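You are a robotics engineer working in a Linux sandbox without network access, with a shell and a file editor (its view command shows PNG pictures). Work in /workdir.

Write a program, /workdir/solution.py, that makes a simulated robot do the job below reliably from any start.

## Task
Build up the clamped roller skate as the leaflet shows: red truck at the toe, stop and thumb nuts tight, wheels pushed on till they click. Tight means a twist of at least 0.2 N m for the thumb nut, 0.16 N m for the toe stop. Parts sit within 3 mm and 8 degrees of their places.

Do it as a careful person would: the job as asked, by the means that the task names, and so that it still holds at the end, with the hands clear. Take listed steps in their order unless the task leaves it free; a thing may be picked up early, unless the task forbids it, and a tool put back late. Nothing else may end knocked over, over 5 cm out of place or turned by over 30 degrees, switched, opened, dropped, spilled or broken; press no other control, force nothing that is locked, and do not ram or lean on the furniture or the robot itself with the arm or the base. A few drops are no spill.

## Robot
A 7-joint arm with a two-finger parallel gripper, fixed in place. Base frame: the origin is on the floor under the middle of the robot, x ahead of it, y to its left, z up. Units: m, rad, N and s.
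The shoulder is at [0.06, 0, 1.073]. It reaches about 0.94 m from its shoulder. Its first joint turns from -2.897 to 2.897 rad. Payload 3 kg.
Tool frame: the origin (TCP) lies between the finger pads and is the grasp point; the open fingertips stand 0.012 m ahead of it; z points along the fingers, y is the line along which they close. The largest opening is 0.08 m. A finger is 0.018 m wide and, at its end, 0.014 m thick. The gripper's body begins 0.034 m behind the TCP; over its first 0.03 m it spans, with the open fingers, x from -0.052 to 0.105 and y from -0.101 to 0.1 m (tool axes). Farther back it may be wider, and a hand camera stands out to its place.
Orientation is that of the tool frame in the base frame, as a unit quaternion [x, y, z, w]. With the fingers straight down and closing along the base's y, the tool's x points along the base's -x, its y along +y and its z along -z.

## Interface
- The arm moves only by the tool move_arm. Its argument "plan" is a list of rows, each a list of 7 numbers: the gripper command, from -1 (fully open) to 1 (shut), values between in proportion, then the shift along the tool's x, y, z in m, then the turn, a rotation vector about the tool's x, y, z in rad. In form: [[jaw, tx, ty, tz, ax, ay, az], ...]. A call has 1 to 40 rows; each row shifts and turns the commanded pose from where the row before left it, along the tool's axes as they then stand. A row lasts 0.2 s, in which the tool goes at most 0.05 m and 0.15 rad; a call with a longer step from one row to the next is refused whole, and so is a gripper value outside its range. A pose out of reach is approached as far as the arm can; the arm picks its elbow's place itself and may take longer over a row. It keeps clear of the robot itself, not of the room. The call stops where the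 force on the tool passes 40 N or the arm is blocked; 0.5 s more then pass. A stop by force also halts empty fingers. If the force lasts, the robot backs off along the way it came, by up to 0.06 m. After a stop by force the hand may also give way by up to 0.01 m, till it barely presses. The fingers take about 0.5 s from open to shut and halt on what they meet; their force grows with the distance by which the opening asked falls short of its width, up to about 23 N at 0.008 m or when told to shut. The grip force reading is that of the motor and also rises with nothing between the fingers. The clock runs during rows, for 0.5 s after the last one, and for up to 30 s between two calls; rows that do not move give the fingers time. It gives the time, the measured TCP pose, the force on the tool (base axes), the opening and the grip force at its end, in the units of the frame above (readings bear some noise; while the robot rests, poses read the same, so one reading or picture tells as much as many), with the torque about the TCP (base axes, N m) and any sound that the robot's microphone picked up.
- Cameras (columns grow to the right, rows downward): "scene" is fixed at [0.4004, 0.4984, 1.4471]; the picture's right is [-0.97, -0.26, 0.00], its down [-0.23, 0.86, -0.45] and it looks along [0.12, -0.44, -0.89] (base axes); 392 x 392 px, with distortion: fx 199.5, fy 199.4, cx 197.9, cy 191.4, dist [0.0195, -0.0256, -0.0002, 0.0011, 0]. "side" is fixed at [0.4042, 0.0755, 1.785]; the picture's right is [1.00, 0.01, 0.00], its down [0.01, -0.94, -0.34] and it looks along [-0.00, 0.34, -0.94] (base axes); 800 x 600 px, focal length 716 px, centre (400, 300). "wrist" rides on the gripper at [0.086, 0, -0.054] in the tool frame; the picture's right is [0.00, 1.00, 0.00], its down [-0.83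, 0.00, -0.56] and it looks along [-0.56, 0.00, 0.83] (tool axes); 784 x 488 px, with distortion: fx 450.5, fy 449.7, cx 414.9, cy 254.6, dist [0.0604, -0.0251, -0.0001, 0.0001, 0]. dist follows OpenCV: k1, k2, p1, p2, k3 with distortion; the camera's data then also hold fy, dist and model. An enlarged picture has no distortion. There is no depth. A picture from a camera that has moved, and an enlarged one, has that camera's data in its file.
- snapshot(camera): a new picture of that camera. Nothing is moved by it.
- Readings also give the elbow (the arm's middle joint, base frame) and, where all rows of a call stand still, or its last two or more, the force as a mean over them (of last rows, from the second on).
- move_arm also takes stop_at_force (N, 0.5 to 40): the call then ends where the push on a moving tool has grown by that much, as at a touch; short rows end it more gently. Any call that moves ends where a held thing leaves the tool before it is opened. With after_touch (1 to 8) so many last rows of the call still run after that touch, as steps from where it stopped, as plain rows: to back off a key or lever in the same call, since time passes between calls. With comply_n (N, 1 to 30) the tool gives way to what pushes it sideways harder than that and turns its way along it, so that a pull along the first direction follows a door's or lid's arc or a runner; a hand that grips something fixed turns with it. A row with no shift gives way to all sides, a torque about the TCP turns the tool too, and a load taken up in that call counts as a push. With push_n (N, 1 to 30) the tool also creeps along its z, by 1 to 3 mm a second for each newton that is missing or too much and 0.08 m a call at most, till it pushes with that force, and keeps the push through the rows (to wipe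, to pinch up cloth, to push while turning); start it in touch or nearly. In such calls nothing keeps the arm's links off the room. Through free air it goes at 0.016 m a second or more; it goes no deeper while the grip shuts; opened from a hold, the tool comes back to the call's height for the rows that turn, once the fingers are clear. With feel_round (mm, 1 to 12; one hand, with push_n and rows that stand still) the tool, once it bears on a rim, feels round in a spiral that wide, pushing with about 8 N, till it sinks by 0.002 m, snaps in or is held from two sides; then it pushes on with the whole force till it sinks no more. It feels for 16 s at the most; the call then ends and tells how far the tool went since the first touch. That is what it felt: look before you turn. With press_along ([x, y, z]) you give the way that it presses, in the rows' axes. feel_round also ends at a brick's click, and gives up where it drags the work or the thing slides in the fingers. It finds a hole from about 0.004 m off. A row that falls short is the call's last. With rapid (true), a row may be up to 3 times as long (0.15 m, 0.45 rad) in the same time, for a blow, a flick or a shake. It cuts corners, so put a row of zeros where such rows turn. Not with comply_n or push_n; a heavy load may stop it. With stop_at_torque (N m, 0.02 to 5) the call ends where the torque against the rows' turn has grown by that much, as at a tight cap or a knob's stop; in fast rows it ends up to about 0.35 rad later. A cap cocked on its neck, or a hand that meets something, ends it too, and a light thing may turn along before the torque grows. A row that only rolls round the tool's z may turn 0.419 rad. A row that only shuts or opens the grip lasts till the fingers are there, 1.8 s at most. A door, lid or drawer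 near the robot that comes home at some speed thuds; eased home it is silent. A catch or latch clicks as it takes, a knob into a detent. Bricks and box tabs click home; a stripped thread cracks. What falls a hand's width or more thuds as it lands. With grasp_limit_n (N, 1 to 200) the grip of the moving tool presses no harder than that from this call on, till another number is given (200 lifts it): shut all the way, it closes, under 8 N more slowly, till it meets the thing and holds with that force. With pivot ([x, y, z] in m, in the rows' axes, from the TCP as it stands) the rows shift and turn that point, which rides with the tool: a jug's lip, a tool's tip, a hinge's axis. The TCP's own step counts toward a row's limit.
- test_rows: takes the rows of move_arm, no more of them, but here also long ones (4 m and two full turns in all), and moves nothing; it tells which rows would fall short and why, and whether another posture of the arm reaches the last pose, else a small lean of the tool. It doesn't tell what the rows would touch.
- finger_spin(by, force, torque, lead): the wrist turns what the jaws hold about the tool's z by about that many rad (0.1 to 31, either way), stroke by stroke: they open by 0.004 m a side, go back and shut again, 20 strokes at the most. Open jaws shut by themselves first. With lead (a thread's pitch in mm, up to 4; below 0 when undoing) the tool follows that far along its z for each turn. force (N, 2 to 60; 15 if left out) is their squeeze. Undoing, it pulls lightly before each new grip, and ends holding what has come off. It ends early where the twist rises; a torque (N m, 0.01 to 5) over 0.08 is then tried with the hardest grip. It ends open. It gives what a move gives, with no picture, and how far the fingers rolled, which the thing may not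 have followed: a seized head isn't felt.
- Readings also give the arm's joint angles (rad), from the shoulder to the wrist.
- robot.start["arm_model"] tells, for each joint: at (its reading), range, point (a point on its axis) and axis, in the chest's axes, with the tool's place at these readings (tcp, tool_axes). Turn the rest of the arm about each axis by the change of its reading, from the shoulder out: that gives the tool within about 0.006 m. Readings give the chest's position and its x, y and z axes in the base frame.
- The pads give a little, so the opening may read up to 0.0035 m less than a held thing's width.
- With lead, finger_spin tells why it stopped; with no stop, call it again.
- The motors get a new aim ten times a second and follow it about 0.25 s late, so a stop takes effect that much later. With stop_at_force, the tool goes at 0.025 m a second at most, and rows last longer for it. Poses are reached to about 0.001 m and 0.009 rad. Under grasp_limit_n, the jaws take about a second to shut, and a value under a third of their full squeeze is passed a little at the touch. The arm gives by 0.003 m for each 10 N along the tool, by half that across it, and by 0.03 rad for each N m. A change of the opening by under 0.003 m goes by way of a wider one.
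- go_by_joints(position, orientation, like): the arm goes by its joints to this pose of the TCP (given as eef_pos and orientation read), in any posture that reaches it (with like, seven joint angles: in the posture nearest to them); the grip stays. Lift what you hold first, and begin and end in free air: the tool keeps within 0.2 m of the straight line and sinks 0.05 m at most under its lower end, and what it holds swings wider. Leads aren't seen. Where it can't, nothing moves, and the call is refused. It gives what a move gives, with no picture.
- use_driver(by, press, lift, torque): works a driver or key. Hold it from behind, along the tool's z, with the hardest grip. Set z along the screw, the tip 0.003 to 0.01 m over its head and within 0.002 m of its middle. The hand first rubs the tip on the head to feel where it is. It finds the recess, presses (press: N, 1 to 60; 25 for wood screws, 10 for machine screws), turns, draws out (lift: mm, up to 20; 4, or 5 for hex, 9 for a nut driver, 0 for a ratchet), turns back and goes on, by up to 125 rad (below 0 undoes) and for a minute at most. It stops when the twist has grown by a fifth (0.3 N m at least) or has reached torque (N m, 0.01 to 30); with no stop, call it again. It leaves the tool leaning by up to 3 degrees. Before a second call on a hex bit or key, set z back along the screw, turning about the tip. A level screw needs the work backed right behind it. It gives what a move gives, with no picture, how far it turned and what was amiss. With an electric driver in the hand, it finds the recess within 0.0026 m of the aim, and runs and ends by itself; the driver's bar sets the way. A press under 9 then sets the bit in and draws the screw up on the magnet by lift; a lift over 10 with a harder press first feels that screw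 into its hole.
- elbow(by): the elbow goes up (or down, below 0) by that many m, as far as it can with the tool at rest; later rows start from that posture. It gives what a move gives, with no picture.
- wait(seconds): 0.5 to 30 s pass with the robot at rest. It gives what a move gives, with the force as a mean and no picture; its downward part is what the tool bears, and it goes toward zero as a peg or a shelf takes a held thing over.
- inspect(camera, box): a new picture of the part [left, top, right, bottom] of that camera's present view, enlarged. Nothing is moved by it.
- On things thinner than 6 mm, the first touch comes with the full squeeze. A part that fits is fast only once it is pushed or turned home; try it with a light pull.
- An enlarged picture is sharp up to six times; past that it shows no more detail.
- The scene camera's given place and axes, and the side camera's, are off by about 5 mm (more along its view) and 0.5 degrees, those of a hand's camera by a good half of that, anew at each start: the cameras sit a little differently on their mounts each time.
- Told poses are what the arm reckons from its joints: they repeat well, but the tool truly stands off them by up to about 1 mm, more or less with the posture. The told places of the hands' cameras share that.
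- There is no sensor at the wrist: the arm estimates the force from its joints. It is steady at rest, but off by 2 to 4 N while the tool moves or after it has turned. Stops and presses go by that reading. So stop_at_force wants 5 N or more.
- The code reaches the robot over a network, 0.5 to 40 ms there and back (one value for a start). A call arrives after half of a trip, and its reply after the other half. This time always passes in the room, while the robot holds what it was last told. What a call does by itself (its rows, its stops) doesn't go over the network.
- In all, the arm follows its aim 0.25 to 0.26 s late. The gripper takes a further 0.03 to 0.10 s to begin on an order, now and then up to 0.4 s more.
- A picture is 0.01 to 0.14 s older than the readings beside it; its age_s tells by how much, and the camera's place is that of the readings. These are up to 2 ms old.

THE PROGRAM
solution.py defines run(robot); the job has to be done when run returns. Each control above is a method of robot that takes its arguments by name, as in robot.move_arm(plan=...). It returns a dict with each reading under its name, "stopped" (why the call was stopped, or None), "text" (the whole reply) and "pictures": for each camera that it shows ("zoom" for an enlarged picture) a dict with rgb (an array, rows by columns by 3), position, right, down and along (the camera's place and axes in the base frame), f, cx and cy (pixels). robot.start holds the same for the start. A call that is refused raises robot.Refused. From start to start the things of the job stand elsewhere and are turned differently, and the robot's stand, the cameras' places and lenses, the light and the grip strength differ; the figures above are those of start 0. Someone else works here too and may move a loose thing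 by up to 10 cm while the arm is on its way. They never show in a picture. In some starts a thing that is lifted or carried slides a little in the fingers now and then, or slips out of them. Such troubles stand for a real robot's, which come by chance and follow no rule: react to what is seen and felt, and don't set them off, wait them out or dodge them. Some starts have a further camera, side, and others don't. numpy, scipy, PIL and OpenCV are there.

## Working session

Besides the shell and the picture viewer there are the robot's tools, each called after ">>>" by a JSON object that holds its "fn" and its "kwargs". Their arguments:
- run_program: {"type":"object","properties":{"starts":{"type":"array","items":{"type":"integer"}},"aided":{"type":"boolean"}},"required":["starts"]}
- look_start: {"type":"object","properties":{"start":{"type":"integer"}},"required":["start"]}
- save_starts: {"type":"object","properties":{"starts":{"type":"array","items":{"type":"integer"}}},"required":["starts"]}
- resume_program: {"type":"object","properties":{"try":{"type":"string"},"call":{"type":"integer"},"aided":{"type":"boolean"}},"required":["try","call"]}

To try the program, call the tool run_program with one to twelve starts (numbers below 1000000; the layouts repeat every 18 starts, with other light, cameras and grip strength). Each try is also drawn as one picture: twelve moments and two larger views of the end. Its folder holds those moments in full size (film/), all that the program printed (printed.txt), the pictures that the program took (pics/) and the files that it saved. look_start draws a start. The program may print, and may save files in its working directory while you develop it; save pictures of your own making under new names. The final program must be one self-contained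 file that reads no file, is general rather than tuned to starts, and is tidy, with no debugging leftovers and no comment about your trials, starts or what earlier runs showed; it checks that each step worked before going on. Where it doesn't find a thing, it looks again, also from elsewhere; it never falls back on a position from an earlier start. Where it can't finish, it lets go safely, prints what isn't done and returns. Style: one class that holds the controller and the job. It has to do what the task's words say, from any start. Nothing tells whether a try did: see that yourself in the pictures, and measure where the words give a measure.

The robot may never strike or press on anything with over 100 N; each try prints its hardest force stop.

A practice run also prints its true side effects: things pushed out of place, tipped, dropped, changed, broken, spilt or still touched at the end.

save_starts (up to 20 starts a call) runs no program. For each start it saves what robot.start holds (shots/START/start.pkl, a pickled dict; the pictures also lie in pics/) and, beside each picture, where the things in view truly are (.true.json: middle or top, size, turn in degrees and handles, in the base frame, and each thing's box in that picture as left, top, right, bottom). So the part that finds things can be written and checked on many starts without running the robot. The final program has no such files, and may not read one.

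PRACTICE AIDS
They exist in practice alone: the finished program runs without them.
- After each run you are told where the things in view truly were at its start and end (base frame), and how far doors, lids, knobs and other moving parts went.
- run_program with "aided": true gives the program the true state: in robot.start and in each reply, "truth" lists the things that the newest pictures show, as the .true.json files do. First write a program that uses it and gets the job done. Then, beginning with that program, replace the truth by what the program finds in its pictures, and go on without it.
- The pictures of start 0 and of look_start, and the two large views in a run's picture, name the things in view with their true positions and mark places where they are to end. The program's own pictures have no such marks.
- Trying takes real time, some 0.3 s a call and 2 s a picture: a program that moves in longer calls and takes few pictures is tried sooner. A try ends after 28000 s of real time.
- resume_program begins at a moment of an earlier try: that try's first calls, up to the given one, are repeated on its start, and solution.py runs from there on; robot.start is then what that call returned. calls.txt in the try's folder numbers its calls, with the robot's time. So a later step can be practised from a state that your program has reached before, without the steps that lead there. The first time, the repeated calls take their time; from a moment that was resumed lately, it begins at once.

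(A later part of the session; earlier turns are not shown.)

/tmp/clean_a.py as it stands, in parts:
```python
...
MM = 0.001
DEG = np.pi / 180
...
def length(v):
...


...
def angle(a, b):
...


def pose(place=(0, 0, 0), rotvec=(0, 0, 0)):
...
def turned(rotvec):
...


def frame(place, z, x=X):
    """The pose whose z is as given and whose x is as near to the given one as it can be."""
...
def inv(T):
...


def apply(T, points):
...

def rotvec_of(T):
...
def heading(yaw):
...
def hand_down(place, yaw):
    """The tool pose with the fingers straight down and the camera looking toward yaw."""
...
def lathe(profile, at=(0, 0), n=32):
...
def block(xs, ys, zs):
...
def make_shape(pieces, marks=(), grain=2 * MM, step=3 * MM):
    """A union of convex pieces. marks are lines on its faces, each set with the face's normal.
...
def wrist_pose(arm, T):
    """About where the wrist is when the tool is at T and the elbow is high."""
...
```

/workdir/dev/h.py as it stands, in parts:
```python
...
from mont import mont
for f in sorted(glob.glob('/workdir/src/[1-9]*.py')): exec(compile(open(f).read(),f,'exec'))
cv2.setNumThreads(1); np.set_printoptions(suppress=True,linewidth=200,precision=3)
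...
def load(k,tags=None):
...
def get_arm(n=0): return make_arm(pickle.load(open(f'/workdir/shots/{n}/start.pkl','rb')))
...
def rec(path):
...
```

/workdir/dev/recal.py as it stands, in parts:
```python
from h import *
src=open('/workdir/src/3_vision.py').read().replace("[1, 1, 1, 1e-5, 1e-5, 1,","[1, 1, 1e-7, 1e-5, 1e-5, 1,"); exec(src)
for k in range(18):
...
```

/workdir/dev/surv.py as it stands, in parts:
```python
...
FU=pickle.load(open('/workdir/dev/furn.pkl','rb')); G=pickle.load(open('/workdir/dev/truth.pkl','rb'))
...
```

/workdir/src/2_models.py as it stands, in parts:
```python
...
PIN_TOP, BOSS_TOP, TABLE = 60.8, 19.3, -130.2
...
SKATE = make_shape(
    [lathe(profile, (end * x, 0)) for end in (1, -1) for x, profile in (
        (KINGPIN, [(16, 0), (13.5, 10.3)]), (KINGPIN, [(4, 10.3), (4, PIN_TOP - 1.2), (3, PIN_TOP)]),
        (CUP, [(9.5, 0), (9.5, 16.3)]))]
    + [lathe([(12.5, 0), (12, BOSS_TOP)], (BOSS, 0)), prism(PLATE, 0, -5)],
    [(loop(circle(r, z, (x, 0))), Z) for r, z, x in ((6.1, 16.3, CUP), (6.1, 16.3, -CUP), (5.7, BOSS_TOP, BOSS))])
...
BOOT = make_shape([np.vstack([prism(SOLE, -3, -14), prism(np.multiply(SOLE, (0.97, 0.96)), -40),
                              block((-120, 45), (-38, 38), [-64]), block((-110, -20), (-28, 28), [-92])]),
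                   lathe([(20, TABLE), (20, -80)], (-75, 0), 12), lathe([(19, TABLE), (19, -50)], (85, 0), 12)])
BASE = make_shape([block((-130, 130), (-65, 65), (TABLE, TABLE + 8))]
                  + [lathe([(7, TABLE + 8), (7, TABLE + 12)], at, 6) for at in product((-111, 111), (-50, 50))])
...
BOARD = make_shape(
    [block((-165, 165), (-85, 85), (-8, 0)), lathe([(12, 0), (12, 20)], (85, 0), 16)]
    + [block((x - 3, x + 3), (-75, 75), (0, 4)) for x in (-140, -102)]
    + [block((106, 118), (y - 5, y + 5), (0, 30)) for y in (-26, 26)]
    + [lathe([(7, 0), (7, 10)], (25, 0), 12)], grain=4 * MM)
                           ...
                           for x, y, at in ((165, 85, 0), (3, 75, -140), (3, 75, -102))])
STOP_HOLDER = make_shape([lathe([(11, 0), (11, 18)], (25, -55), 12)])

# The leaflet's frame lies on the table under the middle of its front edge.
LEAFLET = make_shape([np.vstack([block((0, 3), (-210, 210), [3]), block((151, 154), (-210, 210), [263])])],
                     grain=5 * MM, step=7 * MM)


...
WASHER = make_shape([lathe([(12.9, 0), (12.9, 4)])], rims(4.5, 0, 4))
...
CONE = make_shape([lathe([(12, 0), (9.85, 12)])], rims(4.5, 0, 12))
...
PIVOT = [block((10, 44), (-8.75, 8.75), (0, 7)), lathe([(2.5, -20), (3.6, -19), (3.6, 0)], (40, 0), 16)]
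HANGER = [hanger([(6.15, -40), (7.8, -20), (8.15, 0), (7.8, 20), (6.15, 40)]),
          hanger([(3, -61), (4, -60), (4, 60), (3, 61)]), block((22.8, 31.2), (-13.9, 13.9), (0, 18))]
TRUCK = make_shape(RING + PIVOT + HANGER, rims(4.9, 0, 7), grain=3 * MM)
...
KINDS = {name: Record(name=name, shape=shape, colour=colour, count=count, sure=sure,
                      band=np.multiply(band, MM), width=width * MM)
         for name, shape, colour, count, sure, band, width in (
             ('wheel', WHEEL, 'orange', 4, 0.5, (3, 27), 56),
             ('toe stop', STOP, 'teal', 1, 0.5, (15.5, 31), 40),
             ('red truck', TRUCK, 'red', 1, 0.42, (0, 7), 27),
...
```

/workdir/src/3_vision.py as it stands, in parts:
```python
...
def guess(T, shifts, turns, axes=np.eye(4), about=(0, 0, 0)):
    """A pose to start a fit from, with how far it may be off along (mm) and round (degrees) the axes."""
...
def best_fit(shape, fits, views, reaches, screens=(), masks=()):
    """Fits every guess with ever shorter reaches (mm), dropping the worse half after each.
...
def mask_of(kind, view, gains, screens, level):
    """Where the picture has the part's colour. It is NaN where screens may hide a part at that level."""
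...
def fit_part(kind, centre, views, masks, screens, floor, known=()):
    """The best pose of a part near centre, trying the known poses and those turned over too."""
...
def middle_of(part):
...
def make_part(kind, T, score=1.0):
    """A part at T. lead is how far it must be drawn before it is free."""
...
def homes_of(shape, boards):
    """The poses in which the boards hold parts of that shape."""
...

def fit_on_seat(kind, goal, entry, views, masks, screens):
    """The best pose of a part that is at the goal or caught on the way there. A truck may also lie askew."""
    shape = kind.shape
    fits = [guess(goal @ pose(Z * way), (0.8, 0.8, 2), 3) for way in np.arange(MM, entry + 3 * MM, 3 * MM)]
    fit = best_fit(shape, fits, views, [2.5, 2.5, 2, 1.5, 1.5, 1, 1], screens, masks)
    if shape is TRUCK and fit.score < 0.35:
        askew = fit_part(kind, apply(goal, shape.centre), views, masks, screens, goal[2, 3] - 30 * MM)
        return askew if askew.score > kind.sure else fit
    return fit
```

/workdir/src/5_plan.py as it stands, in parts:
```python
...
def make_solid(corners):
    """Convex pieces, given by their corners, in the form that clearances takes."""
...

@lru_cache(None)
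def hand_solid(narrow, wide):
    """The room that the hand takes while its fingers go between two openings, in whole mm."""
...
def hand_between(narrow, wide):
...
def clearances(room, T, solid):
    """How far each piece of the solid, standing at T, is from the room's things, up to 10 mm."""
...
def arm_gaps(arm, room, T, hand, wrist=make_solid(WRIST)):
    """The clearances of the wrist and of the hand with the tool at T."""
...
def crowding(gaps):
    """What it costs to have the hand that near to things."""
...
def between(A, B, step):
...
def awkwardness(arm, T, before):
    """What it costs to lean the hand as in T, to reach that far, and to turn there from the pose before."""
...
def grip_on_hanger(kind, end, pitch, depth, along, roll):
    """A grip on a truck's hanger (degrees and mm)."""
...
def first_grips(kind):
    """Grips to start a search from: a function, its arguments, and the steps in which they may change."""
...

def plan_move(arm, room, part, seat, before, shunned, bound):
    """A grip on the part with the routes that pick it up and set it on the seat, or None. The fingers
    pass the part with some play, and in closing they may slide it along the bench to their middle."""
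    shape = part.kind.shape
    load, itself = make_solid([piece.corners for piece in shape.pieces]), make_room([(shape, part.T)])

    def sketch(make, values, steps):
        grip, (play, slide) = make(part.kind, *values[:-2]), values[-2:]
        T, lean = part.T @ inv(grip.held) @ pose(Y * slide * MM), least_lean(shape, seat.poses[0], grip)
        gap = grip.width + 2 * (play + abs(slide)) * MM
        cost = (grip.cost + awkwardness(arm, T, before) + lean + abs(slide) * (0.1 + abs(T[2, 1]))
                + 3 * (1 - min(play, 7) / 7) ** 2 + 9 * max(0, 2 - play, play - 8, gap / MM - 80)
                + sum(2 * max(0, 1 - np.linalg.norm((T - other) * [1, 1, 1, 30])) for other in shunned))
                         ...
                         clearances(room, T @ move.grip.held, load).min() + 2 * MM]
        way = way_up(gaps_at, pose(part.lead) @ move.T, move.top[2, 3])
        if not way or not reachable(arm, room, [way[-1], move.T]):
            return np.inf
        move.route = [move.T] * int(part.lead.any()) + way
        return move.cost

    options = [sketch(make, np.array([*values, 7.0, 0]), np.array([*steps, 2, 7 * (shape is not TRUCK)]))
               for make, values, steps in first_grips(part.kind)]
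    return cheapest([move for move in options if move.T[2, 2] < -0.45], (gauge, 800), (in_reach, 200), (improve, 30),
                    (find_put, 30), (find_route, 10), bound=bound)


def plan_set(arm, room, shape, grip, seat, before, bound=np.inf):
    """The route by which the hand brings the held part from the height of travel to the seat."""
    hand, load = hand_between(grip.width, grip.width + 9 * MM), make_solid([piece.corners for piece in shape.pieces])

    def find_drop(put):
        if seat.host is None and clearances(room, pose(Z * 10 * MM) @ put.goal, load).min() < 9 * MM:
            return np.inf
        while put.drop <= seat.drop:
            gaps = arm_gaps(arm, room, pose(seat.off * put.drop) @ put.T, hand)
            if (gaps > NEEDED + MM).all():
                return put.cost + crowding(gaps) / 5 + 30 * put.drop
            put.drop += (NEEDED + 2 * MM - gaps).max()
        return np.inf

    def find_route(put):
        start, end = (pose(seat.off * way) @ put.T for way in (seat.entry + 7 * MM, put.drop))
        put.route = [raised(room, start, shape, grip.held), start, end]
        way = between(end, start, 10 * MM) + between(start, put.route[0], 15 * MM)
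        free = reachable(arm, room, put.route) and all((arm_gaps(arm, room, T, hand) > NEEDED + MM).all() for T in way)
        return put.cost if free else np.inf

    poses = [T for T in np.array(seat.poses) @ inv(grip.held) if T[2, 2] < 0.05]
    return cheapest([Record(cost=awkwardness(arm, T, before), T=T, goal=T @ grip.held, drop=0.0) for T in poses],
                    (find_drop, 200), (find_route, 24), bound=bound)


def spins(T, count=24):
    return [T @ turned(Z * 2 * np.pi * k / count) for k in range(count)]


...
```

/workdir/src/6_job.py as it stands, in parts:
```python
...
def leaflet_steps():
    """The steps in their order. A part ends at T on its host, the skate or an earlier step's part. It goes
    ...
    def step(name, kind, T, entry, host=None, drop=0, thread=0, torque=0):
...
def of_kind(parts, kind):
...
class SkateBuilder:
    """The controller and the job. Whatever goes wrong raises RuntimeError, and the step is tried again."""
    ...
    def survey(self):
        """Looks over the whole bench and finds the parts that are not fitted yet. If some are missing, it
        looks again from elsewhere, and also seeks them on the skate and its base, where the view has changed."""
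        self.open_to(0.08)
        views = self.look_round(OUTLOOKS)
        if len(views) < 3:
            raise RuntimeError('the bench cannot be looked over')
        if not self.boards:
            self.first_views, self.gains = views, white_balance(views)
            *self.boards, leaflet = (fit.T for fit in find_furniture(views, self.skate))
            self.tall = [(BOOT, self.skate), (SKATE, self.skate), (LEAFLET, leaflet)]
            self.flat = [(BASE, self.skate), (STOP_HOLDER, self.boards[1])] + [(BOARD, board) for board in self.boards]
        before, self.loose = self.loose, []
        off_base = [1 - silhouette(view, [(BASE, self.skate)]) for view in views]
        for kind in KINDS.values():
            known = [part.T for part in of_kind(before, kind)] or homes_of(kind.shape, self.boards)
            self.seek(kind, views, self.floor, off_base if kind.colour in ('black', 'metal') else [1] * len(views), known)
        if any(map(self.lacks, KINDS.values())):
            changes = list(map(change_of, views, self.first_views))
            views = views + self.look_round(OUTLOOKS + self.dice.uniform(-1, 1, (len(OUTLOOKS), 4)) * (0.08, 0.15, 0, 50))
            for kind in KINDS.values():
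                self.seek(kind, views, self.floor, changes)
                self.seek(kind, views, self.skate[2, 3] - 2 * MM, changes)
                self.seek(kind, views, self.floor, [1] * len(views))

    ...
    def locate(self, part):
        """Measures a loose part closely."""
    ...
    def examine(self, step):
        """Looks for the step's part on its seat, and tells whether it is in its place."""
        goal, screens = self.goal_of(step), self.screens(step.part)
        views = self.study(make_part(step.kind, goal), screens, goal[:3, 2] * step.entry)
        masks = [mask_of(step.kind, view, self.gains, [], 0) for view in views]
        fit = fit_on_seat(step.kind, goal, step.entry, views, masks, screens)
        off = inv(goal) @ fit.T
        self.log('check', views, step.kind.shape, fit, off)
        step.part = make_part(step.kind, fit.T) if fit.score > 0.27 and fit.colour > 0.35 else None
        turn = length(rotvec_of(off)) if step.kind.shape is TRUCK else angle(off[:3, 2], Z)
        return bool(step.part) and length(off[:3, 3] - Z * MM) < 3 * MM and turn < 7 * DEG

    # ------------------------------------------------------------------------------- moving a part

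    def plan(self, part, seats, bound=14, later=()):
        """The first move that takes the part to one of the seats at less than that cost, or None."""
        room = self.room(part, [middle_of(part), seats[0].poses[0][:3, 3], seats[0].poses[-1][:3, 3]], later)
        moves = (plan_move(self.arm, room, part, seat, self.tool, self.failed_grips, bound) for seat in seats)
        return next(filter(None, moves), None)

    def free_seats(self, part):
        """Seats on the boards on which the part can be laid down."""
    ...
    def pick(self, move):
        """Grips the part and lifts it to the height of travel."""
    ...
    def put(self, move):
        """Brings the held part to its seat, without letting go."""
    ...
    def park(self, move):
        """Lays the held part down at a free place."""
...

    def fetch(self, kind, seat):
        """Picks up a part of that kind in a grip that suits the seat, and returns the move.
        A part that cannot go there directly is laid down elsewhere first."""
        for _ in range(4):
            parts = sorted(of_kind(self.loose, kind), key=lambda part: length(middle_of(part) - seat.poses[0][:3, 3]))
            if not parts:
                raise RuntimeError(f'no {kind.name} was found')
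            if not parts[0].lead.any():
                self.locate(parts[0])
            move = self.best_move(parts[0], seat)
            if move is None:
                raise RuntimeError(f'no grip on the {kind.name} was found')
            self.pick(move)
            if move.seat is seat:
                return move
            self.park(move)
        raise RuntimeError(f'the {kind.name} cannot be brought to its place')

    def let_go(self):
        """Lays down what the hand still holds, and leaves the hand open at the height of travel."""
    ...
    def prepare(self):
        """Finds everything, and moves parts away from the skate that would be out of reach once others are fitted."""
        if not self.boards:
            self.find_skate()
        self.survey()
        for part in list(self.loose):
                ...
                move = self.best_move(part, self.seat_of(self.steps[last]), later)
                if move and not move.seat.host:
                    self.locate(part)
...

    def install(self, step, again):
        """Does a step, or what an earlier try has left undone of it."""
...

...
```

View /tmp/a.jpg

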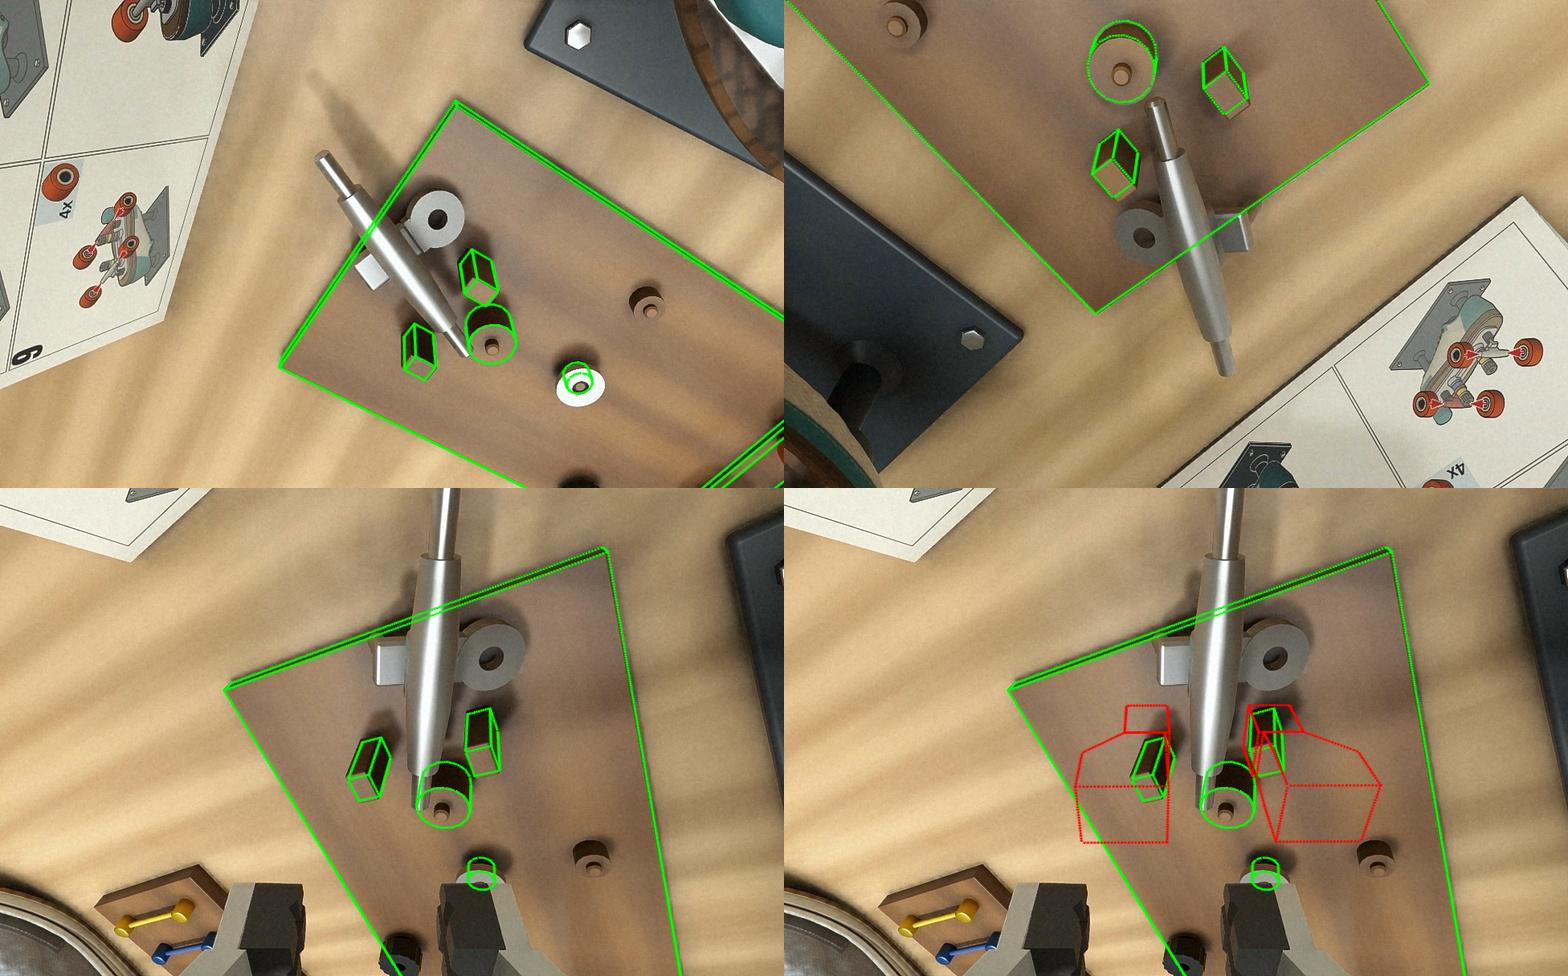

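```bash
cd /workdir; cat > dev/ed.py <<'E'
def sub(f,a,b):
    s=open(f).read(); assert s.count(a)==1,(f,a,s.count(a)); open(f,'w').write(s.replace(a,b))
def swap(f,a,b,new):
    s=open(f).read(); i=s.index(a); j=s.index(b,i) if b else len(s); open(f,'w').write(s[:i]+new+s[j:])
G,M,V,A,P,J=('/workdir/src/'+x+'.py' for x in ('1_geometry','2_models','3_vision','4_arm','5_plan','6_job'))
E
python3 - <<'E'
import sys; sys.path.insert(0,'dev')
from ed import *
sub(M,"STOP_HOLDER = make_shape([lathe([(11, 0), (11, 18)], (25, -55), 12)])\n","""STOP_HOLDER = make_shape([lathe([(11, 0), (11, 18)], (25, -55), 12)])
# The posts and the peg that bear a truck, with a margin, and a washer's stand in the washer's frame.
TRUCK_STAND = make_shape([block((104.5, 119.5), (y - 6.5, y + 6.5), (0, 30)) for y in (-26, 26)]
                         + [lathe([(3.5, 20), (3.5, 30)], (85, 0), 8)])
WASHER_STAND = make_shape([lathe([(7, -10), (7, 0)], n=12), lathe([(3.5, 0), (3.5, 6)], n=8)])
""")
sub(J,"""            self.flat = [(BASE, self.skate), (STOP_HOLDER, self.boards[1])] + [(BOARD, board) for board in self.boards]
""","""            self.flat = [(BASE, self.skate), (STOP_HOLDER, self.boards[1]), *product((BOARD, TRUCK_STAND), self.boards),
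                         *product([WASHER_STAND], homes_of(WASHER, self.boards))]
""")
swap(V,"def fit_on_seat",None,'''def fit_on_seat(kind, goal, entry, views, masks, screens):
    """The best pose of a part that is at the goal or caught on the way there. A truck may also lie askew."""
    shape, reaches = kind.shape, [2.5, 2.5, 2, 1.5, 1.5, 1, 1]
    fits = [guess(goal @ pose(Z * way), (0.8, 0.8, 2), 3) for way in np.arange(MM, entry + 3 * MM, 3 * MM)]
    fit = best_fit(shape, fits, views, reaches, screens, masks)
    if shape is TRUCK and fit.score < 0.35:
        turns = product((-12, 0, 12), (-9, 0), (-18, -6, 6, 18))
        tilted = best_fit(shape, [guess(goal @ pose(Z * 4 * MM, np.multiply(turn, DEG)), 2, 6) for turn in turns],
                          views, [4, 3, *reaches], screens, masks)
        askew = fit_part(kind, apply(goal, shape.centre), views, masks, screens, goal[2, 3] - 30 * MM, [tilted.T])
        return askew if askew.score > kind.sure else fit
    return fit
''')
sub(J,"""        return bool(step.part) and length(off[:3, 3] - Z * MM) < 3 * MM and turn < 7 * DEG
""","""        rise = 0 if step.host else 1.5 * MM
        return bool(step.part) and abs(off[2, 3] - rise) < 3 * MM and length(off[:2, 3]) < 4 * MM and turn < 7 * DEG
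""")
E
cat > dev/ask.py <<'E'
from h import *
for run,k in (('023_start5409','039'),('023_start5409','040'),('023_start5409','042'),('023_start5409','034'),('023_start5408','033'),('019_start3600','035'),('019_start3600','039')):
    r=rec(run+'/'+k); goal=r.T@inv(r.D); kind=KINDS['silver truck']; t=time.time()
    f=fit_on_seat(kind,goal,.0345,r.V,[mask_of(kind,v,r.gains,[],0) for v in r.V],r.scr); D=inv(goal)@f.T
    print(run,k,f'{f.score:.2f} {f.colour:.2f}',D[:3,3]*1000,rotvec_of(D)/DEG,round(time.time()-t,1))
E
python3 dev/ask.py
```

```text
023_start5409 039 0.21 0.85 [-0.039  0.3    4.62 ] [-1.054 -1.229 -0.04 ] 6.1
023_start5409 040 0.48 0.91 [ 0.318 -1.245  3.624] [-12.607  -8.549  -3.998] 5.5
023_start5409 042 0.57 0.89 [ 0.369 -1.263  4.105] [-12.787  -8.404  -3.995] 5.6
023_start5409 034 0.15 0.42 [-0.427  0.201  0.94 ] [-0.644  0.049 -0.531] 4.6
023_start5408 033 0.16 0.39 [-0.228  0.146 -0.378] [ 0.145 -0.586 -0.07 ] 4.8
019_start3600 035 0.16 0.33 [ 0.237  0.368 13.142] [ 0.224 -1.189  0.015] 4.7
019_start3600 039 0.13 0.38 [ 0.075 -0.162 34.183] [ 0.453 -0.353 -0.138] 4.9
```

```bash
cd /workdir; python3 - <<'E'
import sys; sys.path.insert(0,'dev')
from ed import *
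sub(V,"        return askew if askew.score > kind.sure else fit\n","        return askew if askew.score > 0.35 and askew.colour > 0.7 else fit\n")
E
cat >> dev/ask.py <<'E'
r=rec('023_start5409/039'); T=rec('023_start5409/042').T
f=best_fit(TRUCK,[guess(T,1,2)],r.V,[2,1.5,1,1],r.scr); print(f.score,(inv(T)@f.T)[:3,3]*1000,rotvec_of(inv(T)@f.T)/DEG)
E
python3 dev/ask.py
```

```text
023_start5409 039 0.36 0.90 [ 0.5   -0.843  4.202] [-10.996  -8.32   -4.175] 5.0
023_start5409 040 0.48 0.91 [ 0.318 -1.245  3.624] [-12.607  -8.549  -3.998] 4.9
023_start5409 042 0.57 0.89 [ 0.369 -1.263  4.105] [-12.787  -8.404  -3.995] 4.9
023_start5409 034 0.15 0.42 [-0.427  0.201  0.94 ] [-0.644  0.049 -0.531] 4.2
023_start5408 033 0.16 0.39 [-0.228  0.146 -0.378] [ 0.145 -0.586 -0.07 ] 4.0
019_start3600 035 0.16 0.33 [ 0.237  0.368 13.142] [ 0.224 -1.189  0.015] 5.0
019_start3600 039 0.13 0.38 [ 0.075 -0.162 34.183] [ 0.453 -0.353 -0.138] 4.7
0.36379206048829 [ 0.03   0.252 -0.071] [ 0.094  0.133 -0.057]
```

```bash
cd /workdir; cat > dev/h16.py <<'E'
from surv import *
arm=get_arm()
def scene(k):
    D=load(k,['none']); S=D.S; L,R,F=FU[k]; J=SkateBuilder.__new__(SkateBuilder)
    J.arm,J.skate,J.boards,J.floor,J.steps,J.failed_grips=arm,S,[L,R],S[2,3]+TABLE*MM,leaflet_steps(),[]
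    J.tall=[(BOOT,S),(SKATE,S),(LEAFLET,F)]; J.flat=[(BASE,S),(STOP_HOLDER,R),*product((BOARD,TRUCK_STAND),J.boards),*product([WASHER_STAND],homes_of(WASHER,J.boards))]
    J.loose=[make_part(KINDS[n],T) for n,T in pickle.load(open(f'/workdir/dev/surv{k}.pkl','rb'))]
    J.tool=hand_down(S[:3,3],np.arctan2(S[1,0],S[0,0])); return J
def sk(J,p): return (apply(inv(J.skate),p)*1000).round().astype(int).tolist()
def desc(pl): return f'c{pl.cost:.1f}({pl.put.cost:.1f}) lean {angle(pl.T[:3,2],-Z)/DEG:.0f}/{angle(pl.put.T[:3,2],-Z)/DEG:.0f} {pl.values.round().astype(int).tolist()} gap{pl.gaps[:2].min()*1000:.1f}/{pl.gaps[2:9].min()*1000:.1f}/{pl.gaps[9:].min()*1000:.1f}' if pl else 'NONE'
E
cat > dev/m16.py <<'E'
from h16 import *
J=scene(16); part=min(of_kind(J.loose,KINDS['yellow cushion']),key=lambda p:length(np.array(sk(J,middle_of(p)))[:2]-(166,-28))); T0=part.T
if sys.argv[1]=='map':
    print([(p.kind.name[:6],sk(J,middle_of(p))) for p in J.loose]); print([(inv(J.skate)@b).round(3)[:2].tolist() for b in J.boards+[J.tall[2][1]]])
    for x in (146,166):
        row=[]
        for y in (-110,-90,-70,40,60,80,100):
            part.T=pose(apply(J.skate,np.array([x,y,-124])*MM)-apply(T0,CONE.centre))@T0
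            m=J.plan(part,J.free_seats(part)[:1]); row.append(f'{y}:{m.cost:.1f}' if m else f'{y}:-')
        print(x,row,flush=True)
else:
    J.loose=[p for p in J.loose if p is not part]
    for truck in [p for p in J.loose if p.kind.shape is TRUCK]:
        for tilt in (0,15):
            poses=[T@turned(heading(a)*tilt*DEG)@pose(-np.array([40,0,-20])*MM) for T in spins(pose(middle_of(part))) for a in (np.arange(6)*60*DEG if tilt else [0])]
            t=time.time(); m=J.plan(truck,[Record(poses=poses,off=Z,entry=10*MM,drop=0,host=None)]); print(truck.kind.name,tilt,desc(m),round(time.time()-t),flush=True)
            if m: print((inv(J.skate)@m.put.T).round(2)[:3],(inv(J.skate)@m.put.goal).round(2)[:3])
E
(python3 dev/m16.py map > /tmp/m0 2>&1 & python3 dev/m16.py hook > /tmp/m1 2>&1; wait); cat /tmp/m0 /tmp/m1
```

```text
[('wheel', [-145, -233, -94]), ('wheel', [-122, 245, -94]), ('wheel', [-144, -152, -94]), ('wheel', [-122, 165, -93]), ('toe st', [46, -303, -115]), ('red tr', [77, -194, -99]), ('blue c', [-12, 81, -124]), ('blue c', [170, 138, -120]), ('yellow', [166, -28, -124]), ('yellow', [-156, 386, -124]), ('thumb ', [-102, -321, -123]), ('thumb ', [132, 331, -123]), ('silver', [100, 205, -100]), ('washer', [2, -138, -109]), ('washer', [2, -193, -110]), ('washer', [25, 205, -110]), ('washer', [25, 150, -110])]
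[[[1.0, 0.002, 0.0, -0.001], [-0.002, 1.0, 0.0, 0.205]], [[1.0, 0.006, -0.0, -0.024], [-0.006, 1.0, -0.0, -0.193]], [[0.996, 0.086, -0.0, 0.222], [-0.086, 0.996, 0.0, -0.018]]]
146 ['-110:-', '-90:-', '-70:-', '40:-', '60:4.0', '80:1.0', '100:0.9']
166 ['-110:-', '-90:-', '-70:-', '40:5.8', '60:3.3', '80:2.3', '100:1.6']
red truck 0 NONE 14
red truck 15 NONE 19
silver truck 0 NONE 13
silver truck 15 NONE 18
```

```bash
cd /workdir; cat > dev/o16.py <<'E'
from h16 import *
J=scene(16); part=min(of_kind(J.loose,KINDS['yellow cushion']),key=lambda p:length(np.array(sk(J,middle_of(p)))[:2]-(166,-28)))
room=J.room(part,[middle_of(part)]); S=J.skate; mode=sys.argv[1]; dice=np.random.default_rng(0)
load=make_solid([p.corners for p in TRUCK.pieces]); hand=hand_between(.015,.016); kind=KINDS['red truck']
TIP={'stem':pose(np.array([40,0,-20])*MM),'axle':frame(np.array([27,61,18])*MM,-Y)}[mode]
maxp=float(sys.argv[2])
def ev(v,end):
    pitch,along,roll,spin,tx,ty=v
    g=grip_on_hanger(kind,end,pitch,5,along,roll); worst=1; pen=max(0,abs(pitch)-maxp)+max(0,abs(along)-36)+max(0,14-abs(along))+max(0,math.hypot(tx,ty)-(20 if mode=='stem' else 25))+max(0,abs(roll)-60)
    for y in (-28,5,40):
        goal=S@pose(np.array([166-(y+28)*.12,y,-124])*MM,np.array([tx,ty,0])*DEG)@turned(Z*spin*DEG)@inv(TIP); T=goal@inv(g.held)
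        gaps=np.r_[arm_gaps(arm,room,T,hand),clearances(room,goal,load).min()+3*MM]; slack=(arm.span-length(wrist_pose(arm,T)[:3,3]-arm.shoulder))*1000
        worst=min(worst,gaps.min()); pen+=max(0,12-slack)*.5
        if y==-28: out=gaps,T,slack
    return -worst*1000+pen,*out
R=[]
for trial in range(40):
    end=dice.choice([90,-90]); v=np.array([dice.uniform(-maxp,maxp),dice.choice([-30,30]),dice.uniform(-40,40),dice.uniform(0,360),0,0]); r=ev(v,end)
    for i in range(350):
        w=v+dice.normal(0,1,6)*[12,5,12,20,8,8]*(dice.random(6)<.5)*.993**i; q=ev(w,end)
        if q[0]<r[0]: v,r=w,q
        if i==100 and r[0]>25: break
    R.append((r,v,end))
for (c,g,T,sl),v,end in sorted(R,key=lambda r:r[0][0])[:7]: print(mode,round(c,1),end,v.round(),(g*1000).round(0).astype(int),'tcp',sk(J,T[:3,3]),'x',(inv(S)@T)[:3,0].round(2),'z',(inv(S)@T)[:3,2].round(2),round(sl))
E
(timeout 570 python3 dev/o16.py stem 45 > /tmp/m0 2>&1 & timeout 570 python3 dev/o16.py axle 55 > /tmp/m1 2>&1; wait); cat /tmp/m0 /tmp/m1
```

```text
stem -7.6 90 [ 24. -36.  18. 171. -12.   1.] [10 10  8  9 10 10 10  8 10 10 10 10 10  9] tcp [184, 16, -91] x [ 0.25  0.78 -0.57] z [ 0.2  -0.62 -0.76] 16
stem -1.5 -90 [-17.  36.  32. 261.  -6.  -6.] [10 10  3  1 10 10  8  8 10 10 10 10 10  3] tcp [198, -13, -80] x [0.94 0.05 0.35] z [ 0.3  -0.63 -0.72] 13
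stem -0.9 -90 [ 36.  36.   5. 345.  -8.  -8.] [10 10 10  1 10 10 10  1 10 10 10 10 10  9] tcp [158, 18, -89] x [ 0.34  0.69 -0.64] z [ 0.02 -0.68 -0.73] 13
stem 3.1 -90 [ 17.  31.   3. 333. -17. -10.] [10 10 10 -3 10 10 10 10 10 10 10 10 10  4] tcp [163, 18, -94] x [ 0.52  0.73 -0.45] z [ 0.06 -0.55 -0.83] 15
stem 4.2 90 [-44.  33.  -2. 350.  -0. -19.] [10 10  8 10 10 10 10 -4 -3 10 10 10 10  3] tcp [146, 10, -87] x [-0.37 -0.7   0.61] z [ 0.15 -0.7  -0.7 ] 43
stem 5.0 90 [  3. -31.  36. 132.  -2.   3.] [-5 10  9 -5 10 10  1  8 10 10 10 10 10  9] tcp [199, -13, -84] x [ 0.76  0.64 -0.11] z [ 0.3  -0.5  -0.81] 11
stem 6.0 90 [  3.  31.  -9. 318. -15. -12.] [ 5 10  4 10 10 -6 -6 -4 -6 10 10 10 10  3] tcp [168, 14, -90] x [-0.66 -0.75  0.01] z [ 0.36 -0.32 -0.88] 51
axle -1.8 -90 [-55. -22.  42. 290. -24. -16.] [10 10  5  6 10 10 10 10 10 10 10  6  5  8] tcp [144, 9, -48] x [ 0.55  0.46 -0.69] z [-0.07 -0.81 -0.59] 12
axle 3.1 90 [ 33.  14.  60. 414. -14. -20.] [ 8 10 -1 10 10 10 10 -2  4 10  8 10 10 -1] tcp [149, -12, -79] x [-0.37 -0.33  0.87] z [ 0.07 -0.94 -0.33] 14
axle 3.4 90 [ 54. -35.  57. 196. -27.  11.] [10 10  8  1 10 10 10 10 10 10 10 10 10  8] tcp [183, 16, -35] x [0.61 0.78 0.13] z [ 0.21  0.   -0.98] 12
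axle 3.4 90 [ 55. -35.  44. 184. -28.  10.] [10 10  7  1 10 10 10 10 10 10 10 10 10  8] tcp [182, 17, -35] x [0.58 0.8  0.12] z [ 0.2  -0.   -0.98] 12
axle 3.4 90 [ 29.  14.  49. 403. -10. -22.] [ 6 10 -3 10 10 10 10 -3  2 10  6 10 10 -3] tcp [148, -15, -79] x [-0.39 -0.32  0.86] z [ 0.06 -0.94 -0.32] 13
axle 3.6 90 [ 33.  15.  -6. 350. -13. -18.] [ 6 10 -3 10 10 10 10 -4  4 10  9 10 10  0] tcp [151, -13, -80] x [-0.31 -0.33  0.89] z [ 0.08 -0.94 -0.32] 14
axle 4.1 -90 [-48. -36. -24.  48. -20.  11.] [10 10 -4 10 10 10 10 10 10 10 10 10 10  8] tcp [184, 9, -32] x [-0.45  0.43 -0.78] z [ 0.14 -0.83 -0.54] 12
```

```bash
cd /workdir; python3 - <<'E'
import sys; sys.path.insert(0,'dev')
from ed import *
sub(P,"def plan_move(arm, room, part, seat, before, shunned, bound):","def plan_move(arm, room, part, seat, before, shunned, bound, grips=None):")
sub(P,"for make, values, steps in first_grips(part.kind)]","for make, values, steps in grips or first_grips(part.kind)]")
sub(P,"load, itself = make_solid([piece.corners for piece in shape.pieces]), make_room","load, itself = solid_of(shape), make_room")
sub(P,"grip.width + 9 * MM), make_solid([piece.corners for piece in shape.pieces])","grip.width + 9 * MM), solid_of(shape)")
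sub(P,"@lru_cache(None)\n",'''def solid_of(shape):
    return make_solid([piece.corners for piece in shape.pieces])


@lru_cache(None)
''')
sub(P,"def spins(T, count=24):",'''def plan_hooks(arm, room, truck, hole, way):
    """Grips on the truck, each with a seat in which its stem is in the hole and can draw it along the way."""
    load, hand, dice = solid_of(TRUCK), hand_between(13 * MM, 24 * MM), np.random.default_rng(0)

    def judge(values):
        grip, spin, tilt = grip_on_hanger(truck.kind, *values[:5]), values[5] * DEG, values[6:] * DEG
        goal, T = pose(hole, [*tilt, 0]) @ turned(Z * spin) @ pose(-STEM_TIP), truck.T @ inv(grip.held)
        cost = (grip.cost + max(0, length(tilt) / DEG - 12, 16 - abs(values[3]), abs(values[3]) - 38)
                + crowding(arm_gaps(arm, room, T, hand)) + awkwardness(arm, T, T))
        for at in (pose(way * share) @ goal for share in (0, 0.3, 0.65, 1)):
            T = at @ inv(grip.held)
            cost += (crowding(arm_gaps(arm, room, T, hand)) + awkwardness(arm, T, T)) / 2
            cost += max(0, 5 - clearances(room, pose(Z * 4 * MM) @ at, load).min() / MM)
        return Record(values=values, goal=goal, cost=cost)

    hooks = [judge(np.array([end, dice.uniform(-25, 25), 5, along, dice.uniform(-50, 50), dice.uniform(0, 360), 0, 0]))
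             for end, along in list(product((90, -90), (-34, 34))) * 600]
    for keep, size in zip((80, 40, 20, 10, 5), np.geomspace(1, 0.15, 5)):
        hooks = sorted(hooks, key=lambda hook: hook.cost)[:keep]
        for k in list(range(keep)) * 50:
            change = dice.normal(0, size, 8) * (dice.random(8) < 0.5) * (0, 10, 0, 4, 12, 12, 7, 7)
            hooks[k] = min(hooks[k], judge(hooks[k].values + change), key=lambda hook: hook.cost)
    return [([(grip_on_hanger, hook.values[:5], [0] * 5)], Record(poses=[hook.goal], off=Z, entry=12 * MM, drop=0, host=None))
            for hook in sorted(hooks, key=lambda hook: hook.cost) if hook.cost < 12]


def spins(T, count=24):''')
sub(M,"HANGER = [hanger","STEM_TIP = np.array([40, 0, -20]) * MM\nHANGER = [hanger")
sub(J,"    def plan(self, part, seats, bound=14, later=()):","    def plan(self, part, seats, bound=14, later=(), grips=None):")
sub(J,"self.failed_grips, bound) for seat","self.failed_grips, bound, grips) for seat")
sub(J,"    def fetch(self, kind, seat):",'''    def way_out(self, part):
        """A free way along the bench to a place where the part can easily be gripped, or None."""
        room, solid, middle = self.room(part), solid_of(part.kind.shape), middle_of(part)
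        ways = [heading(yaw * DEG) * far * MM for yaw, far in product(range(0, 360, 10), (70, 115))]
        for way in sorted(ways, key=lambda way: length(middle + way - self.arm.shoulder) + length(way) / 2):
            moved = make_part(part.kind, pose(way) @ part.T)
            free = all(clearances(room, pose(Z * 5 * MM) @ T, solid).min() > 3 * MM for T in between(part.T, moved.T, 10 * MM)[1:])
            if free and apply(inv(self.skate), middle + way)[0] > -0.14 and self.plan(moved, self.free_seats(moved)[:1], 2.5):
                return way
        return None

    def draw_out(self, part):
        """Hooks a loose truck's stem into the hole of a part that no grip reaches, and draws it into the open."""
        trucks = [other for other in self.loose if other.kind.shape is TRUCK]
        self.loose = [other for other in self.loose if other is not part]
        way = self.way_out(part) if trucks and part.kind.width < 30 * MM and abs(part.T[2, 2]) > 0.95 else None
        for truck in sorted(trucks, key=lambda truck: -truck.T[2, 2]) * (way is not None):
            self.locate(truck)
            room = self.room(truck, [middle_of(truck), middle_of(part), middle_of(part) + way])
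            hooks = plan_hooks(self.arm, room, truck, middle_of(part), way)
            move = next(filter(None, (self.plan(truck, [seat], 20, grips=grips) for grips, seat in hooks)), None)
            if move:
                self.pick(move)
                self.put(move)
                start = self.tool
                self.move(pose(way) @ start, step=5 * MM, stop_at_force=10)
                drawn = pose((self.tool - start)[:3, 3] * (1, 1, 0))
                part.T, self.way_back = drawn @ part.T, [drawn @ T for T in self.way_back]
                break
        self.loose.append(part)
        self.let_go()

    def fetch(self, kind, seat):''')
sub(J,"""            if move is None:
                raise RuntimeError(f'no grip on""","""            if move is None:
                self.draw_out(parts[0])
                raise RuntimeError(f'no grip on""")
swap(J,"                if move and not move.seat.host:","    def install","""                if not move or not move.seat.host:
                    self.locate(part)
                    move = self.plan(part, self.free_seats(part))
                    if move:
                        self.pick(move)
                        self.park(move)
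                    else:
                        self.draw_out(part)

""")
E
cat > dev/t16.py <<'E'
from h16 import *
J=scene(16); part=min(of_kind(J.loose,KINDS['yellow cushion']),key=lambda p:length(np.array(sk(J,middle_of(p)))[:2]-(166,-28)))
J.loose=[p for p in J.loose if p is not part]; t=time.time()
way=J.way_out(part); print(sk(J,middle_of(part)+way),round(time.time()-t),flush=True)
truck=[p for p in J.loose if p.kind.shape is TRUCK][int(sys.argv[1])]
room=J.room(truck,[middle_of(truck),middle_of(part),middle_of(part)+way]); hooks=plan_hooks(J.arm,room,truck,middle_of(part),way); print(len(hooks),round(time.time()-t))
for grips,seat in hooks:
    m=J.plan(truck,[seat],20,grips=grips); held=grip_on_hanger(truck.kind,*grips[0][1]).held
    print(grips[0][1].round(),rotvec_of(inv(J.skate)@seat.poses[0])/DEG,desc(m),[round(arm_gaps(arm,room,pose(way*s+Z*z)@seat.poses[0]@inv(held),hand_between(.013,.016)).min()*1000) for s,z in ((0,0),(.15,0),(.3,0),(.5,0),(1,0),(0,.04),(0,.08),(1,.04),(1,.08))])
    if m: print('   park',[bool(plan_set(arm,room,TRUCK,m.grip,s,m.put.T)) for s in J.free_seats(truck)])
E
(timeout 570 python3 dev/t16.py 0 > /tmp/m0 2>&1 & timeout 570 python3 dev/t16.py 1 > /tmp/m1 2>&1; wait); cat /tmp/m0 /tmp/m1
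```

```text
[156, 87, -124] 3
5 138
[-90.  -2.   5.  34.   8.] [-12.097   0.231 -29.311] NONE [-5, -1, 7, 10, 3, -4, 10, 10, 10]
[-90.  -1.   5.  30.  10.] [-12.14    2.129 -29.948] NONE [-5, -2, 5, 10, 4, -2, 10, 10, 10]
[-90.  -7.   5.  36.  11.] [-10.338   3.364 -33.371] NONE [-5, -3, 4, 9, 5, -2, 10, 10, 10]
[-90.  -6.   5.  32.  12.] [-11.585   3.997 -32.385] NONE [-6, -3, 4, 10, 4, -1, 10, 10, 10]
[-90.  -7.   5.  35.  10.] [-12.005   2.171 -33.321] NONE [-6, -3, 5, 8, 4, -3, 10, 10, 10]
[156, 87, -124] 4
5 128
[-90.  19.   5.  38.   6.] [-11.432  -2.629 -17.581] NONE [2, 6, 9, 10, 3, 2, 8, 10, 10]
[-90.  20.   5.  38.   7.] [-10.902  -2.353 -16.696] NONE [2, 7, 9, 10, 3, 0, 8, 10, 10]
[-90.  21.   5.  38.   4.] [-11.209  -3.827 -14.831] NONE [2, 6, 9, 10, 3, -1, 7, 10, 10]
[-90.  18.   5.  38.  10.] [-11.044  -0.755 -19.759] NONE [2, 7, 9, 10, 4, 2, 10, 10, 10]
[-90.  19.   5.  38.  15.] [-11.194   4.165 -17.471] NONE [3, 7, 8, 10, 4, 1, 9, 10, 10]
```

```bash
cd /workdir; cat > dev/t16b.py <<'E'
from h16 import *
J=scene(16); part=min(of_kind(J.loose,KINDS['yellow cushion']),key=lambda p:length(np.array(sk(J,middle_of(p)))[:2]-(166,-28)))
J.loose=[p for p in J.loose if p is not part]; S=J.skate; way=S[:3,:3]@np.array([-10,115,0])*MM; hand=hand_between(.013,.024)
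for truck in [p for p in J.loose if p.kind.shape is TRUCK]:
  room=J.room(truck,[middle_of(truck),middle_of(part),middle_of(part)+way])
  for v,spin,tilt in (((90,24,5,-36,18),171,(-12,1)),((-90,19,5,38,6),-17.5,(-11.4,-1))):
    g=grip_on_hanger(truck.kind,*v); T=truck.T@inv(g.held); print(truck.kind.name,v,'grip',round(g.cost,1),'pick',(arm_gaps(arm,room,T,hand)*1000).round(),round(awkwardness(arm,T,T),1),(inv(S)@T)[:3,2].round(2))
    goal=pose(middle_of(part))@frame((0,0,0),Z,S[:3,0])@turned(np.array([*tilt,0])*DEG)@turned(Z*spin*DEG)@pose(-STEM_TIP)
    for s,z in ((0,0),(.3,0),(.65,0),(1,0),(0,.04),(1,.04)):
        at=pose(way*s+Z*z)@goal; T=at@inv(g.held); print('   ',(arm_gaps(arm,room,T,hand)*1000).round(),round(awkwardness(arm,T,T),1),(clearances(room,pose(Z*.004)@at,solid_of(TRUCK))*1000).round())
E
python3 dev/t16b.py
```

```text
red truck (90, 24, 5, -36, 18) grip 2.1 pick [10. 10. 10. 10. 10. 10. 10. 10. 10.  4. 10. -0. 10.] 1527709.6 [-0.28  0.41 -0.87]
    [10. 10.  7.  9. 10. 10. 10.  8. 10. 10. 10. 10. 10.] 0.8 [10. 10.  9. 10. 10. 10.]
    [10. 10.  7. 10. 10. 10. 10.  8. 10. 10. 10. 10. 10.] 0.8 [10. 10.  9. 10. 10. 10.]
    [10. 10. -0. 10. 10. 10. 10. 10. 10. 10. 10. 10. 10.] 0.8 [10. 10.  9. 10. 10. 10.]
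    [ 10.  10. -12.  10.  10.  10.  10.  10.  10.  10.  10.   0.  10.] 0.8 [10. 10.  9. 10. 10. 10.]
    [10. 10. -8.  9. 10. 10. 10. 10. 10. 10. 10. 10. 10.] 0.8 [10. 10. 10. 10. 10. 10.]
    [10. 10. 10. 10. 10. 10. 10. 10. 10. 10. 10. 10. 10.] 0.8 [10. 10. 10. 10. 10. 10.]
red truck (-90, 19, 5, 38, 6) grip 2.1 pick [-12.  10.  10.  10.  10.  10.  10. -13.  -1.   3.  10.   2.  10.] 0.2 [ 0.09 -0.32 -0.94]
    [10. 10.  6.  2. 10. 10. 10. 10. 10. 10. 10. 10. 10.] 0.9 [10. 10.  9. 10. 10. 10.]
    [10. 10.  9. 10. 10. 10. 10. 10. 10. 10. 10. 10. 10.] 0.5 [10. 10.  9. 10. 10. 10.]
    [10. 10.  1. 10. 10. 10. 10. 10. 10. 10. 10. 10. 10.] 0.5 [10. 10.  9. 10. 10. 10.]
    [10. 10. -2. 10. 10. 10. 10. 10. 10.  3. 10.  7.  3.] 0.5 [10. 10.  9. 10. 10. 10.]
    [10. 10.  1.  1. 10. 10. 10. 10. 10. 10. 10. 10. 10.] 0.5 [ 8. 10. 10. 10. 10. 10.]
    [10. 10. 10. 10. 10. 10. 10. 10. 10. 10. 10. 10. 10.] 0.5 [10. 10. 10. 10. 10. 10.]
silver truck (90, 24, 5, -36, 18) grip 2.1 pick [10. 10. 10. 10. 10. 10. 10. 10. 10.  3. 10. -2. 10.] 59.6 [-0.29  0.41 -0.86]
    [10. 10.  7.  9. 10. 10. 10.  8. 10. 10. 10. 10. 10.] 0.8 [10. 10.  9. 10. 10. 10.]
    [10. 10.  7. 10. 10. 10. 10.  8. 10. 10. 10. 10. 10.] 0.8 [10. 10.  9. 10. 10. 10.]
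    [10. 10. 10. 10. 10. 10. 10. 10. 10. 10. 10. 10. 10.] 0.8 [10. 10.  9. 10. 10. 10.]
    [10. 10. -5. 10. 10. 10. 10. 10. 10. 10. 10.  0. 10.] 0.8 [10. 10.  9. 10. 10. 10.]
    [10. 10. -8.  9. 10. 10. 10. 10. 10. 10. 10. 10. 10.] 0.8 [10. 10. 10. 10. 10. 10.]
    [10. 10. 10. 10. 10. 10. 10. 10. 10. 10. 10. 10. 10.] 0.8 [10. 10. 10. 10. 10. 10.]
silver truck (-90, 19, 5, 38, 6) grip 2.1 pick [10. 10. 10. 10. 10. 10. 10. 10. 10.  3. 10.  1. 10.] 0.2 [ 0.09 -0.32 -0.94]
    [10. 10.  6.  2. 10. 10. 10. 10. 10. 10. 10. 10. 10.] 0.9 [10. 10.  9. 10. 10. 10.]
    [10. 10.  9. 10. 10. 10. 10. 10. 10. 10. 10. 10. 10.] 0.5 [10. 10.  9. 10. 10. 10.]
    [10. 10. 10. 10. 10. 10. 10. 10. 10. 10. 10. 10. 10.] 0.5 [10. 10.  9. 10. 10. 10.]
    [10. 10.  9. 10. 10. 10. 10. 10. 10.  3. 10.  7.  7.] 0.5 [10. 10.  9. 10. 10. 10.]
    [10. 10.  1.  1. 10. 10. 10. 10. 10. 10. 10. 10. 10.] 0.5 [ 8. 10. 10. 10. 10. 10.]
    [10. 10. 10. 10. 10. 10. 10. 10. 10. 10. 10. 10. 10.] 0.5 [10. 10. 10. 10. 10. 10.]
```

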